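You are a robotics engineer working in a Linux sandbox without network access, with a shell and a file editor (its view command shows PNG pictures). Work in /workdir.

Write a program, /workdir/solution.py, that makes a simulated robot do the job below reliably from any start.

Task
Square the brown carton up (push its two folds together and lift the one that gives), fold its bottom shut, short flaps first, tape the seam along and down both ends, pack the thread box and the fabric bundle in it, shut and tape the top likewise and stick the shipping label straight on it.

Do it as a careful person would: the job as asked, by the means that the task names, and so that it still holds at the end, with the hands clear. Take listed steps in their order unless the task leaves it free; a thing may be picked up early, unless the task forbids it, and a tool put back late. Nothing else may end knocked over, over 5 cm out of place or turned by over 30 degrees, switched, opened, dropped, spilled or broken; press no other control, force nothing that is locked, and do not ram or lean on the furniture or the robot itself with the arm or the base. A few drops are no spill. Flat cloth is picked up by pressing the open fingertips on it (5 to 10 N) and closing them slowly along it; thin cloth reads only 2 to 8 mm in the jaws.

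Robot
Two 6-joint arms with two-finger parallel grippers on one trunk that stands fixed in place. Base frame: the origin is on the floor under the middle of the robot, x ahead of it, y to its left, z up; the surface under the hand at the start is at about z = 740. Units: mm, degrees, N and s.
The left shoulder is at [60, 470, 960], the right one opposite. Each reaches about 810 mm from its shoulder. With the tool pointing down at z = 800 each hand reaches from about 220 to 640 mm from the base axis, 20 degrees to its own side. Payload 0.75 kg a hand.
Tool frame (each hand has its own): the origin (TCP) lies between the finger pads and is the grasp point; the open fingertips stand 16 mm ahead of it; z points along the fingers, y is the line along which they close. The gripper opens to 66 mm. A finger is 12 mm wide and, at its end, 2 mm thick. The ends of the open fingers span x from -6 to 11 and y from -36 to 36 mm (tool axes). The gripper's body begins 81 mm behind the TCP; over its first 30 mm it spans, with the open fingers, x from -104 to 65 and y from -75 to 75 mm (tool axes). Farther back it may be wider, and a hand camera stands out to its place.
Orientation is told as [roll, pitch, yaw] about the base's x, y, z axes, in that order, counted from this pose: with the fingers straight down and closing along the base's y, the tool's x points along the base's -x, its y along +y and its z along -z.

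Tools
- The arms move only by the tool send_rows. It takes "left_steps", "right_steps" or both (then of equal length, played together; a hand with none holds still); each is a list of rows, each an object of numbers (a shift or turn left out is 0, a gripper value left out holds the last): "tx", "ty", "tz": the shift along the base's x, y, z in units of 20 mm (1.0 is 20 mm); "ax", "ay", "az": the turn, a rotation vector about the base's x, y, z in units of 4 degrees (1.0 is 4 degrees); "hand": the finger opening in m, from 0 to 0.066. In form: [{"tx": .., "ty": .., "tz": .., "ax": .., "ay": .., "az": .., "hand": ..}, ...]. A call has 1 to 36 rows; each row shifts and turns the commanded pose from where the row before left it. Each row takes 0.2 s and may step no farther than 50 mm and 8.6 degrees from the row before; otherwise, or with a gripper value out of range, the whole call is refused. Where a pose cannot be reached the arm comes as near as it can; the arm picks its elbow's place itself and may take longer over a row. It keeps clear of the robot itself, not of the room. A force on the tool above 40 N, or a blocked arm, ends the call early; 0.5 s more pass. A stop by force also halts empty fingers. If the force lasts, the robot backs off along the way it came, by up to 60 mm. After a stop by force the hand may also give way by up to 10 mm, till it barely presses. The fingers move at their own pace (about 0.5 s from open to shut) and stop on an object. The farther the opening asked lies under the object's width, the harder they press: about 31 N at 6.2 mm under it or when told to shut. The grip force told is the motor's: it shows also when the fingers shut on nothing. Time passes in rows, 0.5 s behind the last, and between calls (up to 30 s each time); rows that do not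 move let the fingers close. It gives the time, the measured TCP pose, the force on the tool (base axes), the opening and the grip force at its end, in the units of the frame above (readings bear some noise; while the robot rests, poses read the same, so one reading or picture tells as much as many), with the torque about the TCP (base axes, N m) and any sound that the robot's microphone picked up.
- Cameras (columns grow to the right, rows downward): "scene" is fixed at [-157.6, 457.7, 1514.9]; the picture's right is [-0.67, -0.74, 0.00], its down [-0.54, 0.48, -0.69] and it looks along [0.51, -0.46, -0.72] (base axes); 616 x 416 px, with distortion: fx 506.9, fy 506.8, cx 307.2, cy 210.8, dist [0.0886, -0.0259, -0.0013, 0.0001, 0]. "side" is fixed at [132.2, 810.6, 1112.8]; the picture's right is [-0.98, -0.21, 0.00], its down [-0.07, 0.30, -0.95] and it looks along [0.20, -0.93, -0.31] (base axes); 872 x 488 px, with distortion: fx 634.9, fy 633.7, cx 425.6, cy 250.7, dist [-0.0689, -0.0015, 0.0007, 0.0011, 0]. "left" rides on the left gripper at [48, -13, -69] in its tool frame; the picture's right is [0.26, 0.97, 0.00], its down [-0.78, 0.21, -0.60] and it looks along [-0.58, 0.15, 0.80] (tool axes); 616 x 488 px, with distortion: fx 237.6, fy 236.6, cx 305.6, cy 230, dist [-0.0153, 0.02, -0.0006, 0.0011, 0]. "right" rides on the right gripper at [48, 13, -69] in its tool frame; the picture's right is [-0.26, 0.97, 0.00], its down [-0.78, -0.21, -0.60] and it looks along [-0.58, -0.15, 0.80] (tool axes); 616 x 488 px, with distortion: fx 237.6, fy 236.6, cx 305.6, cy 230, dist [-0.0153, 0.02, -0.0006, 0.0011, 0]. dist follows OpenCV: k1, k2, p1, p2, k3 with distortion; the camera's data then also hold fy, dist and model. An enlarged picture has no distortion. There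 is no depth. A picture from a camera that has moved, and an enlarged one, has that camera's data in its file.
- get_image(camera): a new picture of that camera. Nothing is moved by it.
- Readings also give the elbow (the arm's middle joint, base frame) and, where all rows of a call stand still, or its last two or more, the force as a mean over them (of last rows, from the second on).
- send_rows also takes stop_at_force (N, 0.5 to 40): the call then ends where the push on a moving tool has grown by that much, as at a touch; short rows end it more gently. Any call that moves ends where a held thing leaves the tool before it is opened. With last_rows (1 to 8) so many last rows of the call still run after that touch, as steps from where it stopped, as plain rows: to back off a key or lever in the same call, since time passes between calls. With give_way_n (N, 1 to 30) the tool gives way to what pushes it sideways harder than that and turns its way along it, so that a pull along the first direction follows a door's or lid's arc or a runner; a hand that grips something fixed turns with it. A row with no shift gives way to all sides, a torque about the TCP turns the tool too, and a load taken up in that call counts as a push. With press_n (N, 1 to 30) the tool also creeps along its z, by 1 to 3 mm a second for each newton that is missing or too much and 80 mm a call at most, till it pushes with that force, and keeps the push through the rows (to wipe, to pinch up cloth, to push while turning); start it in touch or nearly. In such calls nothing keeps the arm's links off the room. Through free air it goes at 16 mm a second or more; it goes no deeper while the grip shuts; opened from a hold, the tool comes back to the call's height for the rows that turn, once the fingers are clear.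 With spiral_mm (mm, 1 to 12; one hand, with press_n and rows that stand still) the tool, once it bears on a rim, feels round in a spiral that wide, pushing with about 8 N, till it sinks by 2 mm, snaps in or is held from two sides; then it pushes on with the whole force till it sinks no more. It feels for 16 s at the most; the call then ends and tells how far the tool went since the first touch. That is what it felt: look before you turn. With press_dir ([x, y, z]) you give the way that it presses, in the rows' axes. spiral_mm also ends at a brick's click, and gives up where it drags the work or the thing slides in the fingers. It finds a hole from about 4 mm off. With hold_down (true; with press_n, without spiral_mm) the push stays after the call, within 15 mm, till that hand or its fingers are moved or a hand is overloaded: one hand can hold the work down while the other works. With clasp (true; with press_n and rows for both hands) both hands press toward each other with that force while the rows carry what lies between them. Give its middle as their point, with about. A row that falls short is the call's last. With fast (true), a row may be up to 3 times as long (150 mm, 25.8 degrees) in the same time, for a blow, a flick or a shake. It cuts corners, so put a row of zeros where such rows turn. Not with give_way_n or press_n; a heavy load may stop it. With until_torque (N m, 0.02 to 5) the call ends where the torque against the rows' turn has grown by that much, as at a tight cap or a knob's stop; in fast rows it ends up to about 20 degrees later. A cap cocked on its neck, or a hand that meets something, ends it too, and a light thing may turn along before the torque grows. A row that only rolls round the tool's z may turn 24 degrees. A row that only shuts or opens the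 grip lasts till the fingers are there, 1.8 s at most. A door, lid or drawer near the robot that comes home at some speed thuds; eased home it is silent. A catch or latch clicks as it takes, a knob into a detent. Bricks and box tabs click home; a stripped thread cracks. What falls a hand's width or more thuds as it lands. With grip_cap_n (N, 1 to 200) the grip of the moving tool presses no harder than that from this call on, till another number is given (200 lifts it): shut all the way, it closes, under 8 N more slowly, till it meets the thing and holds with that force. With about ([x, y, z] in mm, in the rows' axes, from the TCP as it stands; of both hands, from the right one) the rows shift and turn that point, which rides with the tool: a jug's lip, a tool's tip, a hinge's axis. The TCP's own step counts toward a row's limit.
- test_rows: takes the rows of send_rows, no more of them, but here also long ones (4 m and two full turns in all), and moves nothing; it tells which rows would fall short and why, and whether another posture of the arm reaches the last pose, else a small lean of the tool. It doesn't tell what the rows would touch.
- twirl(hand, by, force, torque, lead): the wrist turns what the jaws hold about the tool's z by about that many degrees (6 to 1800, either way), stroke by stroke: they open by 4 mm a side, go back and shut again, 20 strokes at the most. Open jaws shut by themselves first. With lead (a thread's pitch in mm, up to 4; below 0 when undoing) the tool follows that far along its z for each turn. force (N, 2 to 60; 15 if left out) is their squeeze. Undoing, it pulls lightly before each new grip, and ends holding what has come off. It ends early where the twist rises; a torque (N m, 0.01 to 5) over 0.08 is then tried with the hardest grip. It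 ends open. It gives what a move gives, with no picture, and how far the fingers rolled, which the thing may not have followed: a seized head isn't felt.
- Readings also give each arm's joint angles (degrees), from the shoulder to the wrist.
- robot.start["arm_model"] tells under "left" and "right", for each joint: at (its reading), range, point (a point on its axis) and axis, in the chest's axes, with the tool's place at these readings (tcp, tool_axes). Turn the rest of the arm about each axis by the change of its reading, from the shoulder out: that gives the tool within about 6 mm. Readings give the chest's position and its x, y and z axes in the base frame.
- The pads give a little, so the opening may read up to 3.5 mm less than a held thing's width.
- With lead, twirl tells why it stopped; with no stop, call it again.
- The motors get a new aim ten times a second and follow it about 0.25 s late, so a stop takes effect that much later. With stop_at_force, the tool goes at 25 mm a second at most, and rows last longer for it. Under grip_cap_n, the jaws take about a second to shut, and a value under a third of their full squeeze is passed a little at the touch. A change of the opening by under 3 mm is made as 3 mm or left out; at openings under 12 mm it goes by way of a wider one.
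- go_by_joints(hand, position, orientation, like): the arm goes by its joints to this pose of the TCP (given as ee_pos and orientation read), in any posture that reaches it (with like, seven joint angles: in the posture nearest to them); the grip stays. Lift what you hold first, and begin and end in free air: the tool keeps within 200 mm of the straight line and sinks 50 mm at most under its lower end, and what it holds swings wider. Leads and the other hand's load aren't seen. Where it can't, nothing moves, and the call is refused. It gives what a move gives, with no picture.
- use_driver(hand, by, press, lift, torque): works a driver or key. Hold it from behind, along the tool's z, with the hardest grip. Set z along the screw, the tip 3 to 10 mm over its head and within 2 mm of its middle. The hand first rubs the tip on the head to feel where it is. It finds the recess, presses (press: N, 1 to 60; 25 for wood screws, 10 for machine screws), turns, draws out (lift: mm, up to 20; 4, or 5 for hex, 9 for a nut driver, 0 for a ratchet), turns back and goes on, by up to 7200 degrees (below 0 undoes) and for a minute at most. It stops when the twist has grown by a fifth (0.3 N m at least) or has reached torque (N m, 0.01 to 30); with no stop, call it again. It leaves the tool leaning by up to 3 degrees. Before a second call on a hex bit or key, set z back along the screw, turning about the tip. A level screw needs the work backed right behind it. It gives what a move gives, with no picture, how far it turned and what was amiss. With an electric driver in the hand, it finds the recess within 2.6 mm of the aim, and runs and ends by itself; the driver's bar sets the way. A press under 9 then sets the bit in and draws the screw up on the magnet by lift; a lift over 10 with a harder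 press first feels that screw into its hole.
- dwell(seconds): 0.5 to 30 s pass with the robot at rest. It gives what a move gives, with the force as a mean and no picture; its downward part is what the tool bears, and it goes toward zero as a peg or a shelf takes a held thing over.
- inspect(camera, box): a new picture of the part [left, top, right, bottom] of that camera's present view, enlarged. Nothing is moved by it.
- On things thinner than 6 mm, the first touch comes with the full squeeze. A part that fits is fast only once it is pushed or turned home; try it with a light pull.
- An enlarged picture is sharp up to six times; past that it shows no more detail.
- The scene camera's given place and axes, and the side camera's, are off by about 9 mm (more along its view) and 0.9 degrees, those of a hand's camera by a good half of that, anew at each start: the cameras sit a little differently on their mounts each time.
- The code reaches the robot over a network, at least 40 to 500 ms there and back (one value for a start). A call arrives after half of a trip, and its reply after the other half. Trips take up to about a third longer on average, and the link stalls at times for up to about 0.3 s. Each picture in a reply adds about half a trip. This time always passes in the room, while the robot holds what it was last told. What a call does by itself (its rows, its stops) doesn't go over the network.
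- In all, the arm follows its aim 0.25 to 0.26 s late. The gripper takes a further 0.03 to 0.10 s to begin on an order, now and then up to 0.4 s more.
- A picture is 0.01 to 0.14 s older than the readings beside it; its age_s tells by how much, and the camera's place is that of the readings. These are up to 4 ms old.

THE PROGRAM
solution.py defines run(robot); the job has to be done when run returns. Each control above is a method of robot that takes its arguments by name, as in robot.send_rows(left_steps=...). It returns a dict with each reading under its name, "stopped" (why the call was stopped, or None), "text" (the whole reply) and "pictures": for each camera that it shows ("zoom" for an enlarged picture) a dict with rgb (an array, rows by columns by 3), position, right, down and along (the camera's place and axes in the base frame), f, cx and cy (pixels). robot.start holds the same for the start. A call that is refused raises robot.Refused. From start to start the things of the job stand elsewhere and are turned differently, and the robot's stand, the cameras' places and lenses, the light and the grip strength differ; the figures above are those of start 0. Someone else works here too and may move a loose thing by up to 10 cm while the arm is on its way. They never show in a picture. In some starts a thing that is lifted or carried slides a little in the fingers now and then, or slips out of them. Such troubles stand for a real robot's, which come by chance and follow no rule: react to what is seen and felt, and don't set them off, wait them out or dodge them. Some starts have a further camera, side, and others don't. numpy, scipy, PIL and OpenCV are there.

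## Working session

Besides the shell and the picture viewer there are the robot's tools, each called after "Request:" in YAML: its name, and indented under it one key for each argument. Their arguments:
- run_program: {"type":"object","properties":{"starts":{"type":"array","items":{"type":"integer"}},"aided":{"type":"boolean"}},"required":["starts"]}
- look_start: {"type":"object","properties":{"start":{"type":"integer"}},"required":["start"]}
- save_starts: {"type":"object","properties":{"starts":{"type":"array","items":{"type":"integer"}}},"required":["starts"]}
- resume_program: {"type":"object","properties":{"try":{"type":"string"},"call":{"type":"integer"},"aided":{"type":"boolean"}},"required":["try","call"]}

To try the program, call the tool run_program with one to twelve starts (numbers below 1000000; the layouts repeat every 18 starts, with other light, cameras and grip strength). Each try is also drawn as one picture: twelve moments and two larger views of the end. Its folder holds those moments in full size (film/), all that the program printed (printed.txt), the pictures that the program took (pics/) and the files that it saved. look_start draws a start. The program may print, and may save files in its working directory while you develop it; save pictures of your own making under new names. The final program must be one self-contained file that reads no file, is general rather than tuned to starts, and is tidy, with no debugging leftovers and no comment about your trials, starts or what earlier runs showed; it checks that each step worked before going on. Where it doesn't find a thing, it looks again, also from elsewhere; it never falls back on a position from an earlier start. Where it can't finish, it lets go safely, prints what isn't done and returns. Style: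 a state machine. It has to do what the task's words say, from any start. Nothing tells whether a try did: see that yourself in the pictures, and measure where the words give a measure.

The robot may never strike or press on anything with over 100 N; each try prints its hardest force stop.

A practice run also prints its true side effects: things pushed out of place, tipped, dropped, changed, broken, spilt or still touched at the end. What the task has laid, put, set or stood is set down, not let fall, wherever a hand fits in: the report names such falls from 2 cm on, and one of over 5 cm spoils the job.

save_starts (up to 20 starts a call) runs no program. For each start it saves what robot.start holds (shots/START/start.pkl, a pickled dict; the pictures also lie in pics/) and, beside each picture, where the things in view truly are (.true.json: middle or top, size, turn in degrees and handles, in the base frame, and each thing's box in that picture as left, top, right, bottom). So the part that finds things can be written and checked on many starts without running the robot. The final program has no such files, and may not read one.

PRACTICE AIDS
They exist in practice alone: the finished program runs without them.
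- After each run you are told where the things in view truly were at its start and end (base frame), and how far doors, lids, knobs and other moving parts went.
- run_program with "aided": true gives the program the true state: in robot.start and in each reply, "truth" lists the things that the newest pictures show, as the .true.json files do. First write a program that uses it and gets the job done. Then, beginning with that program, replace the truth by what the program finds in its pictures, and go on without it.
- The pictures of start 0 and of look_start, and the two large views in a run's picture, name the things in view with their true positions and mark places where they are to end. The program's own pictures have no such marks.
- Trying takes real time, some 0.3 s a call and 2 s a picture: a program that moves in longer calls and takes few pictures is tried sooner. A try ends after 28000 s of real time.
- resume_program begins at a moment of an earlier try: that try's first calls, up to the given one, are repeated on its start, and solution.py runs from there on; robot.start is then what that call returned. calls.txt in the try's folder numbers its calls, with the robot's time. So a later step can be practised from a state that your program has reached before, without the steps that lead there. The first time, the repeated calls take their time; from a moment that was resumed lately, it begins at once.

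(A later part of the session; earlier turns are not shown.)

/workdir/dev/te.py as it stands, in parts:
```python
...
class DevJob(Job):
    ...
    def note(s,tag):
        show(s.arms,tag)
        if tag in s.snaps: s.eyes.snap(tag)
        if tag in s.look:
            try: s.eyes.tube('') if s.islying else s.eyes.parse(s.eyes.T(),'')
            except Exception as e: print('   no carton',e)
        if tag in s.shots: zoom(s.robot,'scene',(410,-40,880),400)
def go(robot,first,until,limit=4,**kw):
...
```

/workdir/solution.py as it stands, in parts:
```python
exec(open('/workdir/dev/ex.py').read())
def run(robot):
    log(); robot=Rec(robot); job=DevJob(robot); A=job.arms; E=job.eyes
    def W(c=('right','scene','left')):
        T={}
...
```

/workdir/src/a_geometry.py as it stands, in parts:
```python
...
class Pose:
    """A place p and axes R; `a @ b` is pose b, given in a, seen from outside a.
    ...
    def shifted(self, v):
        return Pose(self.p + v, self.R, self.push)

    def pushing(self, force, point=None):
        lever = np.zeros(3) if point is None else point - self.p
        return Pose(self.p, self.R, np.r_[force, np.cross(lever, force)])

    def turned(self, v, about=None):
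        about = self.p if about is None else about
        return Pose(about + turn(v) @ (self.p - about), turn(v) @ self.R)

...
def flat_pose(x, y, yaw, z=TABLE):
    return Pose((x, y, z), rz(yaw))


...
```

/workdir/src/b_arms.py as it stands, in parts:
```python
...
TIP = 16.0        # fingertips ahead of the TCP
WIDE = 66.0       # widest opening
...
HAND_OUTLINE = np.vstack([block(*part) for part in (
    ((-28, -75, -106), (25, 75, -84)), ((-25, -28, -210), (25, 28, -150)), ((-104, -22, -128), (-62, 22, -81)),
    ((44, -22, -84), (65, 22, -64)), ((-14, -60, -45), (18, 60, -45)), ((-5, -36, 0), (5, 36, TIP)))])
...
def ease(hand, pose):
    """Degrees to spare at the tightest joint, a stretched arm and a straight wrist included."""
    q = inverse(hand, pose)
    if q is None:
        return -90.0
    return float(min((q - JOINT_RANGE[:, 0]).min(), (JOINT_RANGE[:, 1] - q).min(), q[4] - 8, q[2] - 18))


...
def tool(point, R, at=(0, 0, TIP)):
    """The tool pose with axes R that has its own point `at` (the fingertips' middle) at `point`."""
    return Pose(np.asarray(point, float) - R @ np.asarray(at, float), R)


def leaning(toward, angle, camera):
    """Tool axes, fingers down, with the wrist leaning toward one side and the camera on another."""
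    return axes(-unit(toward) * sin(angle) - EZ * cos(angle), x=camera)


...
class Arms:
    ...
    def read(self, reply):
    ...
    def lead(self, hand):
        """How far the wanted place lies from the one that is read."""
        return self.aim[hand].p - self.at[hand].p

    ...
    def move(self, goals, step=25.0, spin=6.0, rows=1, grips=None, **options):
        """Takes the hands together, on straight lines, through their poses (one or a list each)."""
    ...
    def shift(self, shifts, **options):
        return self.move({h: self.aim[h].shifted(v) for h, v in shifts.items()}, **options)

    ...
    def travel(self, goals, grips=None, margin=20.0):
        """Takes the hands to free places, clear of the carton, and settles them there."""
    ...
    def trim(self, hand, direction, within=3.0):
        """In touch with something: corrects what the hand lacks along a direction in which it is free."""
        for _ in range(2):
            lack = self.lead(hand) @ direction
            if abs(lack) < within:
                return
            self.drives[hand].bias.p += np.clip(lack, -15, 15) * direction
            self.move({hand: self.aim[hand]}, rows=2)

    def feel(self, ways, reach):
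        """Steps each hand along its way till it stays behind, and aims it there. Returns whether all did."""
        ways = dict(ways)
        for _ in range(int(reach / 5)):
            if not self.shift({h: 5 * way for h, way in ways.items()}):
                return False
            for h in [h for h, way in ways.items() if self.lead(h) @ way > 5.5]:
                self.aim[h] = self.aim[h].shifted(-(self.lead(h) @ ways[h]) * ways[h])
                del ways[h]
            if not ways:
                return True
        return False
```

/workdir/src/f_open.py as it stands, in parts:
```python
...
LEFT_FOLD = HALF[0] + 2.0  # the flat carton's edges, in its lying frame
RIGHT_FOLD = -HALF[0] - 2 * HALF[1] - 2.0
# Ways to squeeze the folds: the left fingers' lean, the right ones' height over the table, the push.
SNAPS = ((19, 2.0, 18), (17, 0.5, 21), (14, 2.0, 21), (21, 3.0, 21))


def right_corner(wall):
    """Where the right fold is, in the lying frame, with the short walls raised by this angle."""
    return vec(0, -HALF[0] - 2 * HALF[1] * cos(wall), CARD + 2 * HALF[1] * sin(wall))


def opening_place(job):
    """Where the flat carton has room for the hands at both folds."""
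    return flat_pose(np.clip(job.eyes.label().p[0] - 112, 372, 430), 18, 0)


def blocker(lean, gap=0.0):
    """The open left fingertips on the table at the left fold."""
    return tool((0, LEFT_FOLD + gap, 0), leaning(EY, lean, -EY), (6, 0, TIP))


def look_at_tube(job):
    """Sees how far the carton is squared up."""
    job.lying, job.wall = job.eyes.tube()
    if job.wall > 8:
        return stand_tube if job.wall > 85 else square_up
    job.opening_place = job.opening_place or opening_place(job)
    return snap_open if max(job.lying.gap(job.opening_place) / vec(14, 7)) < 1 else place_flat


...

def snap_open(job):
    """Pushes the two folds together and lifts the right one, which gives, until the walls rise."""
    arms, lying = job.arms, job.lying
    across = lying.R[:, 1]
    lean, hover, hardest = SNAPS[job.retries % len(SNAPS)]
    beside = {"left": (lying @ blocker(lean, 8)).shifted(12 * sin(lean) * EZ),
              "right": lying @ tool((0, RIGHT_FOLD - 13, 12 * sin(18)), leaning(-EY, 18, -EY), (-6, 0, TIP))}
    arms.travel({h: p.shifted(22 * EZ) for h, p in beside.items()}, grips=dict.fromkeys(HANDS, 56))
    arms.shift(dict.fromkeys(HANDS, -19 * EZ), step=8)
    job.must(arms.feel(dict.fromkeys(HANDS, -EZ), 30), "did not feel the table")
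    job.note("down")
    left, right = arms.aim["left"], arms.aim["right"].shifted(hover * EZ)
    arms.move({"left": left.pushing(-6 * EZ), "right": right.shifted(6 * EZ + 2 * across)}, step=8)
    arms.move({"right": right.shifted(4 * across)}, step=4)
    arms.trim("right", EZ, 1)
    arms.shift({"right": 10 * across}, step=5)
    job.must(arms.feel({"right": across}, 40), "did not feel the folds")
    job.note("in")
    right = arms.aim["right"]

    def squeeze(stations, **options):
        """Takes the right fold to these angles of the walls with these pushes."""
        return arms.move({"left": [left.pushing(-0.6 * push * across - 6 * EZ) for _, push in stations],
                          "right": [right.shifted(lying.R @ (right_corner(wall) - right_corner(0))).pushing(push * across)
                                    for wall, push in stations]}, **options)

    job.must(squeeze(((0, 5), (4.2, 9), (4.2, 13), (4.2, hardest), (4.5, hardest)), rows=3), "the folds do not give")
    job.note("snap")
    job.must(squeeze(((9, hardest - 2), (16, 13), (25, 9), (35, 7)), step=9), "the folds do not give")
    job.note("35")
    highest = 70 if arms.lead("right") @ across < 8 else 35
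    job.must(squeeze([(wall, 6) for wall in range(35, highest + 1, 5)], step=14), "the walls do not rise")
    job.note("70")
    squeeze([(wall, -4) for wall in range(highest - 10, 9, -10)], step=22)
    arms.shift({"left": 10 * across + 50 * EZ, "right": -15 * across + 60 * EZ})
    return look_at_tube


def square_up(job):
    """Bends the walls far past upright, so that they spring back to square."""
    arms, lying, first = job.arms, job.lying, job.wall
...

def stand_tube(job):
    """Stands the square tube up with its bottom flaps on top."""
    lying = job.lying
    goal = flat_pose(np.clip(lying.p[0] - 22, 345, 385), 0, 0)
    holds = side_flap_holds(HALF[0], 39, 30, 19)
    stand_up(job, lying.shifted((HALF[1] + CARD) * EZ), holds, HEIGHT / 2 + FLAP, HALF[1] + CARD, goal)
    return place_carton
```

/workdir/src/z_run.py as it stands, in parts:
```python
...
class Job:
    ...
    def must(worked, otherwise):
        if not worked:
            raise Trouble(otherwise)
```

Request:
run_program:
  starts: [0,16,34]
  aided: true

```text
start 0: the program ran to its end; ended at 236 s after 239 calls; force stops 2, the hardest at 49 N; side effects: none; picture: runs/077_start0/film.png
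truly, at the start (base frame, mm): brown carton middle [345.0, 10.0, 742.0], turned -90.0 degrees; thread box middle [261.0, 295.0, 762.0], turned -78.0 degrees; brown carton inside top [300.0, 10.0, 818.0], turned -90.0 degrees; fabric bundle middle [465.0, -490.0, 759.0], turned 2.0 degrees; shipping label middle [485.0, 275.0, 815.0], turned -90.0 degrees; label feeder middle [511.0, 275.0, 777.0], turned -90.0 degrees; brown carton back wall middle [345.0, -140.0, 751.0], turned to 178.0 degrees (shut 90.0, open 0.0); brown carton back bottom flap middle [256.0, -140.0, 751.0], turned to 0.0 degrees (shut 90.0, open 0.0); brown carton back top flap middle [434.0, -140.0, 751.0], turned to 0.0 degrees (shut 90.0, open 0.0); brown carton left top flap middle [430.0, 40.0, 748.0], turned to 0.0 degrees (shut 90.0, open 0.0); brown carton front bottom flap middle [256.0, 10.0, 742.0], turned to 0.0 degrees (shut 90.0, open 0.0); brown carton left wall middle [345.0, 40.0, 748.0], turned to 2.0 degrees (shut 90.0, open 0.0); brown carton front top flap middle [434.0, 10.0, 742.0], turned to 0.0 degrees (shut 90.0, open 0.0); brown carton left bottom flap middle [260.0, 40.0, 748.0], turned to 0.0 degrees (shut 90.0, open 0.0); red tape gun middle [374.0, -366.0, 769.0], turned 10.0 degrees; leaflet middle [704.0, -65.0, 873.0], turned -90.0 degrees
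truly, at the end (base frame, mm): brown carton middle [336.0, 129.0, 742.0], turned -98.0 degrees; thread box middle [264.0, 311.0, 762.0], turned -79.0 degrees; brown carton inside top [292.0, 135.0, 818.0], turned -98.0 degrees; fabric bundle middle [465.0, -490.0, 759.0], turned 2.0 degrees; shipping label middle [485.0, 275.0, 815.0], turned -90.0 degrees; brown carton left wall middle [340.0, 159.0, 748.0], turned to 2.0 degrees (shut 90.0, open 0.0); brown carton right wall middle [312.0, -50.0, 744.0], turned to 2.0 degrees (shut 90.0, open 0.0); brown carton left bottom flap middle [256.0, 170.0, 748.0], turned to -0.0 degrees (shut 90.0, open 0.0); brown carton right top flap middle [397.0, -61.0, 744.0], turned to -0.0 degrees (shut 90.0, open 0.0); brown carton left top flap middle [425.0, 147.0, 748.0], turned to 0.4 degrees (shut 90.0, open 0.0); brown carton back wall middle [316.0, -20.0, 751.0], turned to 178.0 degrees (shut 90.0, open 0.0); brown carton back top flap middle [404.0, -32.0, 751.0], turned to 0.1 degrees (shut 90.0, open 0.0); brown carton front bottom flap middle [248.0, 141.0, 742.0], turned to 0.1 degrees (shut 90.0, open 0.0); label feeder middle [511.0, 275.0, 777.0], turned -90.0 degrees; brown carton front top flap middle [424.0, 117.0, 742.0], turned to 0.0 degrees (shut 90.0, open 0.0); brown carton right bottom flap middle [228.0, -38.0, 744.0], turned to 0.0 degrees (shut 90.0, open 0.0)
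truly, parts that move: brown carton back wall turns from 90 (shut) to 0 (open) degrees: 178 at the start, 173.9 to 178 on the way, 178 at the end; brown carton back bottom flap turns from 90 (shut) to 0 (open) degrees: 0 at the start, 0 to 0.1 on the way, 0.1 at the end; brown carton back top flap turns from 90 (shut) to 0 (open) degrees: 0 at the start, 0 to 0.1 on the way, 0.1 at the end; brown carton left top flap turns from 90 (shut) to 0 (open) degrees: 0 at the start, 0 to 0.5 on the way, 0.4 at the end; brown carton front bottom flap turns from 90 (shut) to 0 (open) degrees: 0 at the start, 0 to 0.1 on the way, 0.1 at the end; brown carton left wall turns from 90 (shut) to 0 (open) degrees: 2 at the start, 2 to 6.1 on the way, 2 at the end; brown carton front top flap turns from 90 (shut) to 0 (open) degrees: 0 at the start, 0 to 0.2 on the way, 0 at the end; brown carton left bottom flap turns from 90 (shut) to 0 (open) degrees: 0 at the start, 0 to 0 on the way, -0 at the end

start 16: the program ran to its end; ended at 281 s after 251 calls; force stops 0; side effects: none; picture: runs/077_start16/film.png
truly, at the start (base frame, mm): brown carton middle [395.0, 10.0, 742.0], turned -90.0 degrees; thread box middle [334.0, 281.0, 762.0], turned -111.0 degrees; brown carton inside top [350.0, 10.0, 818.0], turned -90.0 degrees; fabric bundle middle [534.0, -509.0, 759.0], turned 7.0 degrees; shipping label middle [535.0, 275.0, 815.0], turned -90.0 degrees; brown carton back bottom flap middle [306.0, -140.0, 751.0], turned to 0.0 degrees (shut 90.0, open 0.0); brown carton back wall middle [395.0, -140.0, 751.0], turned to 178.0 degrees (shut 90.0, open 0.0); brown carton front bottom flap middle [306.0, 10.0, 742.0], turned to 0.0 degrees (shut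 90.0, open 0.0); brown carton back top flap middle [484.0, -140.0, 751.0], turned to 0.0 degrees (shut 90.0, open 0.0); brown carton left bottom flap middle [310.0, 40.0, 748.0], turned to 0.0 degrees (shut 90.0, open 0.0); brown carton left wall middle [395.0, 40.0, 748.0], turned to 2.0 degrees (shut 90.0, open 0.0); brown carton front top flap middle [484.0, 10.0, 742.0], turned to 0.0 degrees (shut 90.0, open 0.0); brown carton left top flap middle [480.0, 40.0, 748.0], turned to 0.0 degrees (shut 90.0, open 0.0); red tape gun middle [424.0, -366.0, 769.0], turned 10.0 degrees
truly, at the end (base frame, mm): brown carton middle [386.0, 132.0, 742.0], turned -99.0 degrees; thread box middle [335.0, 312.0, 762.0], turned -107.0 degrees; brown carton inside top [342.0, 139.0, 818.0], turned -99.0 degrees; fabric bundle middle [534.0, -509.0, 759.0], turned 7.0 degrees; shipping label middle [535.0, 275.0, 815.0], turned -90.0 degrees; brown carton left wall middle [391.0, 162.0, 748.0], turned to 2.0 degrees (shut 90.0, open 0.0); brown carton right wall middle [356.0, -46.0, 744.0], turned to 2.0 degrees (shut 90.0, open 0.0); brown carton left top flap middle [474.0, 148.0, 748.0], turned to 0.4 degrees (shut 90.0, open 0.0); brown carton left bottom flap middle [307.0, 176.0, 748.0], turned to -0.2 degrees (shut 90.0, open 0.0); brown carton right top flap middle [440.0, -60.0, 744.0], turned to 0.0 degrees (shut 90.0, open 0.0); brown carton back wall middle [361.0, -16.0, 751.0], turned to 178.0 degrees (shut 90.0, open 0.0); label feeder middle [561.0, 275.0, 777.0], turned -90.0 degrees; brown carton right bottom flap middle [272.0, -32.0, 745.0], turned to 0.3 degrees (shut 90.0, open 0.0); brown carton front top flap middle [473.0, 117.0, 742.0], turned to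 -0.0 degrees (shut 90.0, open 0.0); brown carton back top flap middle [449.0, -31.0, 751.0], turned to 0.1 degrees (shut 90.0, open 0.0); brown carton front bottom flap middle [298.0, 146.0, 742.0], turned to 0.6 degrees (shut 90.0, open 0.0)
truly, parts that move: brown carton back bottom flap turns from 90 (shut) to 0 (open) degrees: 0 at the start, 0 to 0 on the way, 0 at the end; brown carton back wall turns from 90 (shut) to 0 (open) degrees: 178 at the start, 172.9 to 178 on the way, 178 at the end; brown carton front bottom flap turns from 90 (shut) to 0 (open) degrees: 0 at the start, 0 to 0.6 on the way, 0.6 at the end; brown carton back top flap turns from 90 (shut) to 0 (open) degrees: 0 at the start, 0 to 0.1 on the way, 0.1 at the end; brown carton left bottom flap turns from 90 (shut) to 0 (open) degrees: 0 at the start, -0.2 to 0 on the way, -0.2 at the end; brown carton left wall turns from 90 (shut) to 0 (open) degrees: 2 at the start, 2 to 7.1 on the way, 2 at the end; brown carton front top flap turns from 90 (shut) to 0 (open) degrees: 0 at the start, -0.3 to 0 on the way, -0 at the end; brown carton left top flap turns from 90 (shut) to 0 (open) degrees: 0 at the start, 0 to 0.6 on the way, 0.4 at the end

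start 34: the program ran to its end; ended at 245 s after 253 calls; force stops 3, the hardest at 42 N; side effects: none; picture: runs/077_start34/film.png
truly, at the start (base frame, mm): brown carton middle [395.0, 10.0, 742.0], turned -90.0 degrees; thread box middle [334.0, 281.0, 762.0], turned -111.0 degrees; brown carton inside top [350.0, 10.0, 818.0], turned -90.0 degrees; fabric bundle middle [534.0, -509.0, 759.0], turned 7.0 degrees; shipping label middle [535.0, 275.0, 815.0], turned -90.0 degrees; brown carton back bottom flap middle [306.0, -140.0, 751.0], turned to 0.0 degrees (shut 90.0, open 0.0); brown carton back wall middle [395.0, -140.0, 751.0], turned to 178.0 degrees (shut 90.0, open 0.0); brown carton left wall middle [395.0, 40.0, 748.0], turned to 2.0 degrees (shut 90.0, open 0.0); brown carton left bottom flap middle [310.0, 40.0, 748.0], turned to 0.0 degrees (shut 90.0, open 0.0); label feeder middle [561.0, 275.0, 777.0], turned -90.0 degrees; brown carton left top flap middle [480.0, 40.0, 748.0], turned to 0.0 degrees (shut 90.0, open 0.0); brown carton back top flap middle [484.0, -140.0, 751.0], turned to 0.0 degrees (shut 90.0, open 0.0); brown carton front bottom flap middle [306.0, 10.0, 742.0], turned to 0.0 degrees (shut 90.0, open 0.0); brown carton front top flap middle [484.0, 10.0, 742.0], turned to 0.0 degrees (shut 90.0, open 0.0); red tape gun middle [424.0, -366.0, 769.0], turned 10.0 degrees
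truly, at the end (base frame, mm): brown carton middle [395.0, 84.0, 742.0], turned -96.0 degrees; thread box middle [334.0, 281.0, 762.0], turned -111.0 degrees; brown carton inside top [351.0, 89.0, 818.0], turned -96.0 degrees; fabric bundle middle [534.0, -509.0, 759.0], turned 7.0 degrees; shipping label middle [535.0, 275.0, 815.0], turned -90.0 degrees; brown carton left wall middle [398.0, 114.0, 748.0], turned to 2.0 degrees (shut 90.0, open 0.0); brown carton right wall middle [378.0, -95.0, 744.0], turned to 2.0 degrees (shut 90.0, open 0.0); brown carton left top flap middle [483.0, 106.0, 748.0], turned to 0.1 degrees (shut 90.0, open 0.0); brown carton left bottom flap middle [313.0, 122.0, 749.0], turned to -1.0 degrees (shut 90.0, open 0.0); brown carton right top flap middle [462.0, -103.0, 744.0], turned to 0.2 degrees (shut 90.0, open 0.0); brown carton back wall middle [381.0, -65.0, 751.0], turned to 178.0 degrees (shut 90.0, open 0.0); brown carton right bottom flap middle [293.0, -87.0, 745.0], turned to 0.9 degrees (shut 90.0, open 0.0); brown carton front top flap middle [484.0, 76.0, 742.0], turned to 0.2 degrees (shut 90.0, open 0.0); label feeder middle [561.0, 275.0, 777.0], turned -90.0 degrees; brown carton front bottom flap middle [307.0, 93.0, 743.0], turned to 1.2 degrees (shut 90.0, open 0.0); brown carton back top flap middle [469.0, -73.0, 751.0], turned to 0.1 degrees (shut 90.0, open 0.0)
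truly, parts that move: brown carton back bottom flap turns from 90 (shut) to 0 (open) degrees: 0 at the start, -0.5 to 0 on the way, -0.5 at the end; brown carton back wall turns from 90 (shut) to 0 (open) degrees: 178 at the start, 173.6 to 178 on the way, 178 at the end; brown carton left wall turns from 90 (shut) to 0 (open) degrees: 2 at the start, 2 to 6.4 on the way, 2 at the end; brown carton left bottom flap turns from 90 (shut) to 0 (open) degrees: 0 at the start, -1 to 0 on the way, -1 at the end; brown carton left top flap turns from 90 (shut) to 0 (open) degrees: 0 at the start, 0 to 0.1 on the way, 0.1 at the end; brown carton back top flap turns from 90 (shut) to 0 (open) degrees: 0 at the start, 0 to 0.1 on the way, 0.1 at the end; brown carton front bottom flap turns from 90 (shut) to 0 (open) degrees: 0 at the start, 0 to 1.2 on the way, 1.2 at the end; brown carton front top flap turns from 90 (shut) to 0 (open) degrees: 0 at the start, 0 to 0.2 on the way, 0.2 at the end
```

```bash
cd /workdir; for d in runs/077*; do echo $d; cut -c1-170 $d/log.txt; done
```

```text
runs/077_start0
  !! 5 ['stopped in row 1 (right hand): the force on the tool passed its limit at 49 N (the reading']
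L-17 R3+0 g0: zl 741.5 z0 740.2 0.2 -0.0 True| 10:2.1(-14) 13:5.2(-16) left dy 1.8 dz 0.4
L-17 R18+2 g0: zl 741.3 z0 742.5 2.2 0.4 True| 10:2.0(-12) 13:2.0(-13) 16:2.0(-15) 20:2.0(-20) 24:2.0(-27) left dy 2.5 dz 0.6
L-17 R18+4 g0: zl 741.4 z0 742.5 3.7 1.8 True| 10:2.0(-11) 13:2.0(-13) 16:2.0(-16) 20:2.0(-24) 24:2.0(-25) left dy 2.5 dz 0.2
L-17 R35+0.5 g0: zl 741.5 z0 744.5 1.2 0.1 True| 10:5.3(-8) left dy 2.8 dz 0.1
L-17 R35+2 g0: zl 741.4 z0 744.5 2.3 0.2 True| 10:6.1(-7) left dy 4.7 dz 0.4
L-12 R18+3 g0: zl 740.8 z0 742.6 2.6 0.4 True| 10:2.0(-13) 13:2.0(-14) 16:2.0(-19) 20:2.0(-25) 24:2.0(-27) left dy 1.7 dz 0.2
L-22 R18+3 g0: zl 742.5 z0 742.7 3.4 0.2 True| 10:2.0(-11) 13:2.0(-18) 16:2.0(-15) 20:2.0(-20) 24:2.0(-23) left dy 2.7 dz 0.1
L-12 R35+1 g0: zl 740.9 z0 744.5 1.6 0.4 True| 10:5.2(-9) left dy 3.4 dz 0.3
L-22 R35+1 g0: zl 742.5 z0 744.3 0.8 0.3 True| 10:5.3(-6) left dy 2.4 dz 0.1
L-17 R18+3 g56: zl 742.1 z0 743.1 2.6 0.5 True| 10:2.0(-12) 13:2.0(-15) 16:2.0(-15) 20:2.0(-17) 24:2.0(-26) left dy 3.2 dz 0.2
  !! 209 ['stopped in row 1 (left hand): the force on the tool passed its limit at 41 N (the readings']
L-17 R35+1 g56: zl 742.1 z0 744.9 0.7 0.8 True| 10:4.6(-6) left dy 0.4 dz -0.0
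L19 R35+1 g0: zl 739.8 z0 744.5 0.9 0.3 True| 10:2.0(-5) 13:5.4(-8) left dy 2.0 dz 0.5
runs/077_start16
L-17 R3+0 g0: zl 737.6 z0 740.1 0.5 0.4 True| 10:2.0(-9) 13:2.0(-11) 16:2.0(-11) 20:2.0(-17) 24:6.0(-23) left dy -1.0 dz 0.9
L-17 R18+2 g0: zl 737.7 z0 743.9 0.4 0.5 True| 10:2.0(-8) 13:2.0(-14) 16:2.0(-15) 20:2.1(-20) 24:2.1(-25) left dy 4.2 dz 0.6
L-17 R18+4 g0: zl 737.6 z0 744.0 4.6 0.8 True| 10:2.0(-12) 13:2.0(-13) 16:2.1(-15) 20:2.1(-20) 24:2.1(-25) left dy 4.9 dz 0.6
L-17 R35+0.5 g0: zl 737.7 z0 748.1 1.6 0.2 True| 10:5.4(-7) left dy 2.8 dz 0.7
L-17 R35+2 g0: zl 737.8 z0 748.2 2.6 1.5 True| 10:6.1(-7) left dy 3.0 dz 0.2
L-12 R18+3 g0: zl 737.9 z0 743.7 3.6 -0.0 True| 10:2.0(-12) 13:2.0(-16) 16:2.0(-20) 20:2.0(-21) 24:2.0(-23) left dy 4.8 dz 0.7
L-22 R18+3 g0: zl 738.1 z0 743.3 2.9 0.3 True| 10:2.0(-11) 13:2.0(-10) 16:2.0(-18) 20:2.0(-20) 24:2.0(-26) left dy 4.3 dz 0.3
L-12 R35+1 g0: zl 738.4 z0 748.1 0.8 -0.0 True| 10:5.2(-7) left dy 2.6 dz 0.1
L-22 R35+1 g0: zl 737.7 z0 747.9 1.2 -0.1 True| 10:5.0(-6) left dy 2.1 dz 0.5
L-17 R18+3 g56: zl 739.3 z0 744.3 3.3 0.6 True| 10:2.0(-11) 13:5.8(-12) left dy 1.1 dz -0.0
L-17 R35+1 g56: zl 739.6 z0 748.8 0.5 -0.2 True| 10:2.0(-3) 13:2.0(-14) 16:2.0(-18) 20:2.1(-21) 24:7.1(-23) left dy -0.3 dz 1.9
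L19 R35+1 g0: zl 735.7 z0 747.9 1.2 -0.2 True| 10:2.9(-5) 13:5.6(-14) left dy 1.7 dz 0.9
runs/077_start34
L-17 R3+0 g0: zl 737.6 z0 740.0 0.6 0.6 True| 10:2.0(-8) 13:2.0(-10) 16:2.0(-14) 20:5.9(-18) left dy -0.0 dz 0.9
  !! 26 ['stopped in row 1 (left hand): the force on the tool passed its limit at 40 N (the readings']
L-17 R18+2 g0: zl 738.2 z0 744.3 1.6 -0.1 True| 10:2.0(-8) 13:2.0(-18) 16:2.0(-20) 20:2.0(-25) 24:2.0(-27) left dy 3.5 dz 1.6
L-17 R18+4 g0: zl 737.7 z0 743.9 2.5 5.1 True| 10:2.8(-11) 13:6.4(-14) left dy 3.2 dz 0.2
L-17 R35+0.5 g0: zl 737.7 z0 748.4 0.3 0.3 True| 10:5.3(-7) left dy -0.5 dz 0.2
L-17 R35+2 g0: zl 737.6 z0 748.2 1.9 1.6 True| 10:5.3(-8) left dy -0.2 dz 0.5
  !! 110 ['stopped in row 1 (right hand): the force on the tool passed its limit at 42 N (the reading']
L-12 R18+3 g0: zl 738.1 z0 744.1 3.0 -0.1 True| 10:2.0(-13) 13:2.0(-13) 16:2.0(-20) 20:2.0(-22) 24:2.0(-26) left dy 8.1 dz 1.1
L-22 R18+3 g0: zl 737.3 z0 743.7 3.8 1.2 True| 10:2.3(-9) 13:5.7(-12) left dy 1.0 dz 0.7
L-12 R35+1 g0: zl 737.7 z0 748.0 0.6 -0.0 True| 10:3.5(-4) 13:5.8(-12) left dy 1.7 dz 0.7
L-22 R35+1 g0: zl 737.4 z0 748.0 0.6 0.1 True| 10:2.0(4) 13:2.0(2) 16:2.0(0) 20:2.0(0) 24:2.0(0) left dy -23.0 dz 3.4
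L-17 R18+3 g56: zl 739.3 z0 744.7 3.3 0.0 True| 10:2.0(-9) 13:2.0(-13) 16:2.0(-17) 20:2.0(-18) 24:2.0(-25) left dy 0.7 dz 0.9
  !! 217 ['stopped in row 1 (right hand): the force on the tool passed its limit at 40 N (the reading']
L-17 R35+1 g56: zl 739.9 z0 749.0 0.8 0.8 True| 10:2.0(-8) 13:2.1(-14) 16:5.3(-22) left dy 2.8 dz 1.8
L19 R35+1 g0: zl 736.0 z0 748.1 1.7 1.1 True| 10:5.0(-5) left dy 2.4 dz 0.1
```

```bash
cd /workdir
python3 - <<'EOF'
s=open('src/b_arms.py').read()
a=s.index('    def feel(')
s=s[:a]+'''    def feel(self, ways, reach, step=3.0):
        """Steps each hand along its way till it stays behind, and aims it there. Returns whether all did."""
        ways = dict(ways)
        for _ in range(int(reach / step)):
            before = dict(self.at)
            if not self.shift({h: step * way for h, way in ways.items()}):
                return False
            for h, way in list(ways.items()):
                if (self.at[h].p - before[h].p) @ way < 0.45 * step and self.lead(h) @ way > 0.6 * step:
                    self.aim[h] = self.aim[h].shifted(-(self.lead(h) @ way) * way)
                    del ways[h]
            if not ways:
                return True
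        return False
'''
open('src/b_arms.py','w').write(s)
s=open('src/f_open.py').read()
s=s.replace('''# Ways to squeeze the folds: the left fingers' lean, the right ones' height over the table, the push.
SNAPS = ((19, 2.0, 18), (17, 0.5, 21), (14, 2.0, 21), (21, 3.0, 21))
''','''# A push opens the carton only if the fingertips' edges meet the folds level with the creases; their lean sets that.
SQUEEZES = ((16, 36, 15), (18, 34, 19), (13, 38, 19))  # the left hand's lean, the right hand's, the push
''')
a=s.index('def blocker'); b=s.index('def look_at_tube')
s=s[:a]+s[b:]
a=s.index('def snap_open'); b=s.index('def stand_tube')
new='''def snap_open(job):
    """Pushes the two folds together and lifts the right one, which gives, until the walls rise."""
    arms, lying = job.arms, job.lying
    across = lying.R[:, 1]
    left_lean, right_lean, hardest = SQUEEZES[job.retries % len(SQUEEZES)]

    def on_edge(hand, y, lean):
        outward = SIDE[hand] * EY
        return lying @ tool((0, y + SIDE[hand] * 12 * cos(lean), 0), leaning(outward, lean, outward), (8, 0, TIP))

    beside = {"left": on_edge("left", LEFT_FOLD + 8, left_lean), "right": on_edge("right", RIGHT_FOLD - 13, right_lean)}
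    arms.travel({h: p.shifted(24 * EZ) for h, p in beside.items()}, grips=dict.fromkeys(HANDS, 0))
    arms.shift(dict.fromkeys(HANDS, -18 * EZ), step=8)
    job.must(arms.feel(dict.fromkeys(HANDS, -EZ), 30), "did not feel the table")
    job.note("down")
    left, right = arms.aim["left"], arms.aim["right"].shifted(1.5 * EZ)
    arms.move({"left": left.pushing(-5 * EZ), "right": right.shifted(6 * EZ + 2 * across)}, step=8)
    arms.move({"right": right.shifted(4 * across)}, step=4)
    arms.trim("right", EZ, 1)
    arms.shift({"right": 9 * across}, step=5)
    job.must(arms.feel({"right": across}, 40, 4), "did not feel the folds")
    job.note("in")
    right = arms.aim["right"]

    def squeeze(stations, **options):
        """Takes the right fold to these angles of the walls with these pushes; the left hand leans out of their way."""
        leans = [np.interp(wall, (35, 70), (0, 33 - left_lean)) for wall, _ in stations]
        return arms.move({"left": [left.turned(-lean * lying.R[:, 0], left((8, 0, TIP))).pushing(-0.7 * push * across - 5 * EZ)
                                   for lean, (_, push) in zip(leans, stations)],
                          "right": [right.shifted(lying.R @ (right_corner(wall) - right_corner(0))).pushing(push * across)
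                                    for wall, push in stations]}, **options)

    job.must(squeeze(((0, 6), (4.2, 10), (4.2, hardest), (4.5, hardest)), rows=3), "the folds do not give")
    job.note("snap")
    job.must(squeeze(((9, hardest - 2), (16, 11), (25, 8), (35, 7)), step=9), "the folds do not give")
    job.note("35")
    highest = 70 if arms.lead("right") @ across < 6 else 35
    job.must(squeeze([(wall, 6) for wall in range(35, highest + 1, 5)], step=14), "the walls do not rise")
    job.note("70")
    squeeze([(wall, 1 - (highest - wall) / 8) for wall in range(highest - 10, 9, -10)], step=22)
    arms.shift({"left": 10 * across + 50 * EZ, "right": -15 * across + 60 * EZ})
    return look_at_tube


def square_up(job):
    """Bends the walls far past upright, so that they spring back to square."""
    arms, lying, first = job.arms, job.lying, job.wall
    across = lying.R[:, 1]
    level = dict.fromkeys(HANDS, 0.0)  # how much higher than seen each hand has felt its support

    def slid(wall):
        """The carton goes to the right as it narrows, which makes room for the left hand."""
        room = np.clip(lying.p[1] + 80, 0, 2 * HALF[1] * (cos(first) - cos(np.clip(wall, first, max(first, 75)))))
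        return lying @ Pose((0, -room, 0))

    def corner(wall, push=0.0, down=0.0, height=0.0):
        """The open right hand astride the upper right corner, one fingertip on the top."""
        reach = WIDE / cos(20) if wall < 70 else WIDE * (cos(20) + sin(20) * cos(wall) / sin(wall))
        spot = right_corner(wall) + (0, reach - CARD * sin(wall), CARD + level["right"] + height)
        return (slid(wall) @ tool(spot, leaning(-EY, 20, -EX), (2, WIDE / 2, TIP))).pushing(lying.R @ (0, push, -down))

    def blocking(wall, gap=0.0, height=2.0):
        """The left fingertips at the foot of the left wall, which keep the carton from sliding."""
        lean = np.interp(wall, (40, 88), (15, 44))
        pose = slid(wall) @ tool((0, LEFT_FOLD + 3 + gap, level["left"] + height), leaning(EY, lean, -EX), (2, 0, TIP))
        return pose.pushing(-np.clip(wall / 20, 1, 4) * (gap == 0) * across)

    arms.travel({"left": blocking(first, 12, 24), "right": corner(first, height=24).shifted(-20 * across)},
                grips={"left": 0, "right": WIDE})
    job.must(arms.move({"left": blocking(first, 12, 6), "right": corner(first, height=9).shifted(-20 * across)}, step=8),
             "met something beside the carton")
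    job.must(arms.feel({"left": -EZ}, 27), "did not feel the table")
    level["left"] = arms.aim["left"].p[2] - blocking(first, 12, 0).p[2]
    arms.move({"left": [blocking(first, 12, 8), blocking(first, 8, 3)]}, step=4)
    job.note("under")
    walls = np.linspace(first, 86, 15)
    job.must(arms.move({"left": [blocking(a) for a in walls], "right": [corner(a, np.interp(a, (20, 60), (1, 3)), 0, 9) for a in walls]},
                       step=12, spin=4), "the walls do not rise")
    job.note("86")
    job.must(arms.feel({"right": -EZ}, 27), "did not feel the carton's top")
    level["right"] = arms.aim["right"].p[2] - corner(86).p[2]
    job.must(arms.move({"left": blocking(90), "right": [corner(86, 3, 8), corner(90, 3, 17)][1]}, step=4), "the walls do not rise")
    job.note("90")
    job.must(arms.move({"left": [blocking(90, 14, 14), blocking(90, 30, 50), blocking(40, 90, 170).shifted(slid(90).p - slid(40).p)]},
                       step=16), "the left hand is caught")
    job.note("left gone")
    job.must(arms.move({"right": [corner(a, 3, np.interp(a, (100, 135), (17, 10))) for a in range(95, 136, 5)]}, step=8),
             "the walls do not bend")
    job.robot.dwell(seconds=3)
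    job.note("135")
    arms.move({"right": [corner(a, height=9).shifted(-5 * across) for a in range(130, 79, -10)]}, step=14)
    arms.shift({"right": lying.R @ (0, -40, 50)})
    return look_at_tube


'''
new=new.replace('[corner(86, 3, 8), corner(90, 3, 17)][1]','corner(90, 3, 17)')
s=s[:a]+new+s[b:]
open('src/f_open.py','w').write(s)
open('solution.py','w').write('''exec(open('/workdir/dev/ex.py').read())
def run(robot):
    go(robot,'look_at_tube',None,snaps=('pregrasp','label over','label laid','drawn','laid','beside','before','carried','pressed'),look=('90','86'))
''')
EOF
python3 -c "
exec(open('/workdir/dev/ex.py').read())
for X in (372,430):
  L=flat_pose(X,18,0)
  def oe(h,y,lean):
    o=SIDE[h]*EY; return L@tool((0,y+SIDE[h]*12*cos(lean),0),leaning(o,lean,o),(8,0,TIP))
  r=oe('right',RIGHT_FOLD,36); l=oe('left',LEFT_FOLD+8,16); l2=l.turned(-17*EX,l((8,0,TIP)))
  print([round(ease('right',r.shifted(right_corner(a)-right_corner(0)))) for a in (0,35,70)],ease('left',l),ease('left',l2),l2.R[:,2], r(HAND_OUTLINE)[:,2].min(), [round(ease('left',L@tool((0,110+dy,h),leaning(EY,lean,-EX),(2,0,TIP)))) for dy,lean,h in ((12,15,2),(-98,44,2),(-68,44,50),(-8,15,170))])
  print(np.sort((r(HAND_OUTLINE)[:,2]))[:8], r(HAND_OUTLINE)[:,1].min())
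"
```

```text
[28, 33, 35] 24.547235988727763 21.338148299085088 [ 0.  -0.5 -0.8] 741.7633557568773 [25, 23, 25, 51]
[741.8 741.8 747.6 747.6 754.7 754.7 760.6 760.6] -395.30095985497235
[32, 38, 41] 30.090646619380045 27.03624158618284 [ 0.  -0.5 -0.8] 741.7633557568773 [30, 22, 30, 44]
[741.8 741.8 747.6 747.6 754.7 754.7 760.6 760.6] -395.30095985497235
```

```bash
cd /workdir
python3 - <<'EOF'
s=open('src/b_arms.py').read()
s=s.replace('''        """In touch with something: corrects what the hand lacks along a direction in which it is free."""
        for _ in range(2):''','''        """In touch with something: corrects what the hand lacks along a direction in which it is free."""
        for _ in range(2 if within > 2 else 4):''')
open('src/b_arms.py','w').write(s)
s=open('src/f_open.py').read()
s=s.replace('''# A push opens the carton only if the fingertips' edges meet the folds level with the creases; their lean sets that.
SQUEEZES = ((16, 36, 15), (18, 34, 19), (13, 38, 19))  # the left hand's lean, the right hand's, the push
''','''# A push opens the carton only if the fingertips' edges meet the folds level with the creases.
SQUEEZES = ((16, 4.2, 17), (17, 3.2, 20), (14, 5.2, 20))  # the left hand's lean, the right one's height, the push
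''')
a=s.index('    left_lean, right_lean, hardest'); b=s.index('def square_up')
s=s[:a]+'''    lean, hover, hardest = SQUEEZES[job.retries % len(SQUEEZES)]

    def on_edge(hand, y, angle):
        outward = SIDE[hand] * EY
        return lying @ tool((0, y + SIDE[hand] * 12 * cos(angle), 0), leaning(outward, angle, outward), (8, 0, TIP))

    beside = {"left": on_edge("left", LEFT_FOLD + 11, lean), "right": on_edge("right", RIGHT_FOLD - 8, 17)}
    arms.travel({h: p.shifted(24 * EZ) for h, p in beside.items()}, grips=dict.fromkeys(HANDS, 0))
    arms.shift(dict.fromkeys(HANDS, -18 * EZ), step=8)
    job.must(arms.feel(dict.fromkeys(HANDS, -EZ), 30), "did not feel the table")
    job.note("down")
    right = arms.aim["right"].shifted(hover * EZ)
    arms.move({"left": arms.aim["left"].shifted(4 * EZ - 2 * across), "right": right.shifted(6 * EZ)}, step=8)
    arms.move({"left": arms.aim["left"].shifted(-3 * EZ - 6 * across), "right": right}, step=4)
    arms.trim("right", EZ, 0.7)
    job.must(arms.feel({"left": -across}, 44, 4), "did not feel the folds")
    job.note("in")
    left = arms.aim["left"].shifted(-EZ)

    def squeeze(stations, **options):
        """Takes the right fold to these angles of the walls with these pushes; the left hand leans out of their way."""
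        leans = [np.interp(wall, (35, 62), (0, 24 - lean)) for wall, _ in stations]
        return arms.move({"left": [left.turned(-more * lying.R[:, 0], left((8, 0, TIP))).pushing(-0.7 * push * across - 5 * EZ)
                                   for more, (_, push) in zip(leans, stations)],
                          "right": [right.shifted(lying.R @ (right_corner(wall) - right_corner(0))).pushing(push * across)
                                    for wall, push in stations]}, **options)

    job.must(squeeze(((0, 3), (0, 9), (4.2, 13), (4.2, hardest), (4.5, hardest)), rows=3), "the folds do not give")
    job.note("snap")
    job.must(squeeze(((9, hardest - 2), (16, 11), (25, 8), (35, 7)), step=9), "the folds do not give")
    job.note("35")
    highest = 63 if arms.lead("right") @ across < 6 else 35
    job.must(squeeze([(wall, 6) for wall in range(35, highest + 1, 4)], step=14), "the walls do not rise")
    job.note("70")
    squeeze([(wall, 2 - (highest - wall) / 12) for wall in range(highest - 11, 7, -11)], step=22)
    arms.shift({"left": 10 * across + 50 * EZ, "right": -15 * across + 60 * EZ})
    return look_at_tube


'''+s[b:]
s=s.replace("372, 430), 18, 0)","372, 430), 22, 0)")
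open('src/f_open.py','w').write(s)
EOF
python3 -c "
exec(open('/workdir/dev/ex.py').read())"
```

```text
(no output)
```

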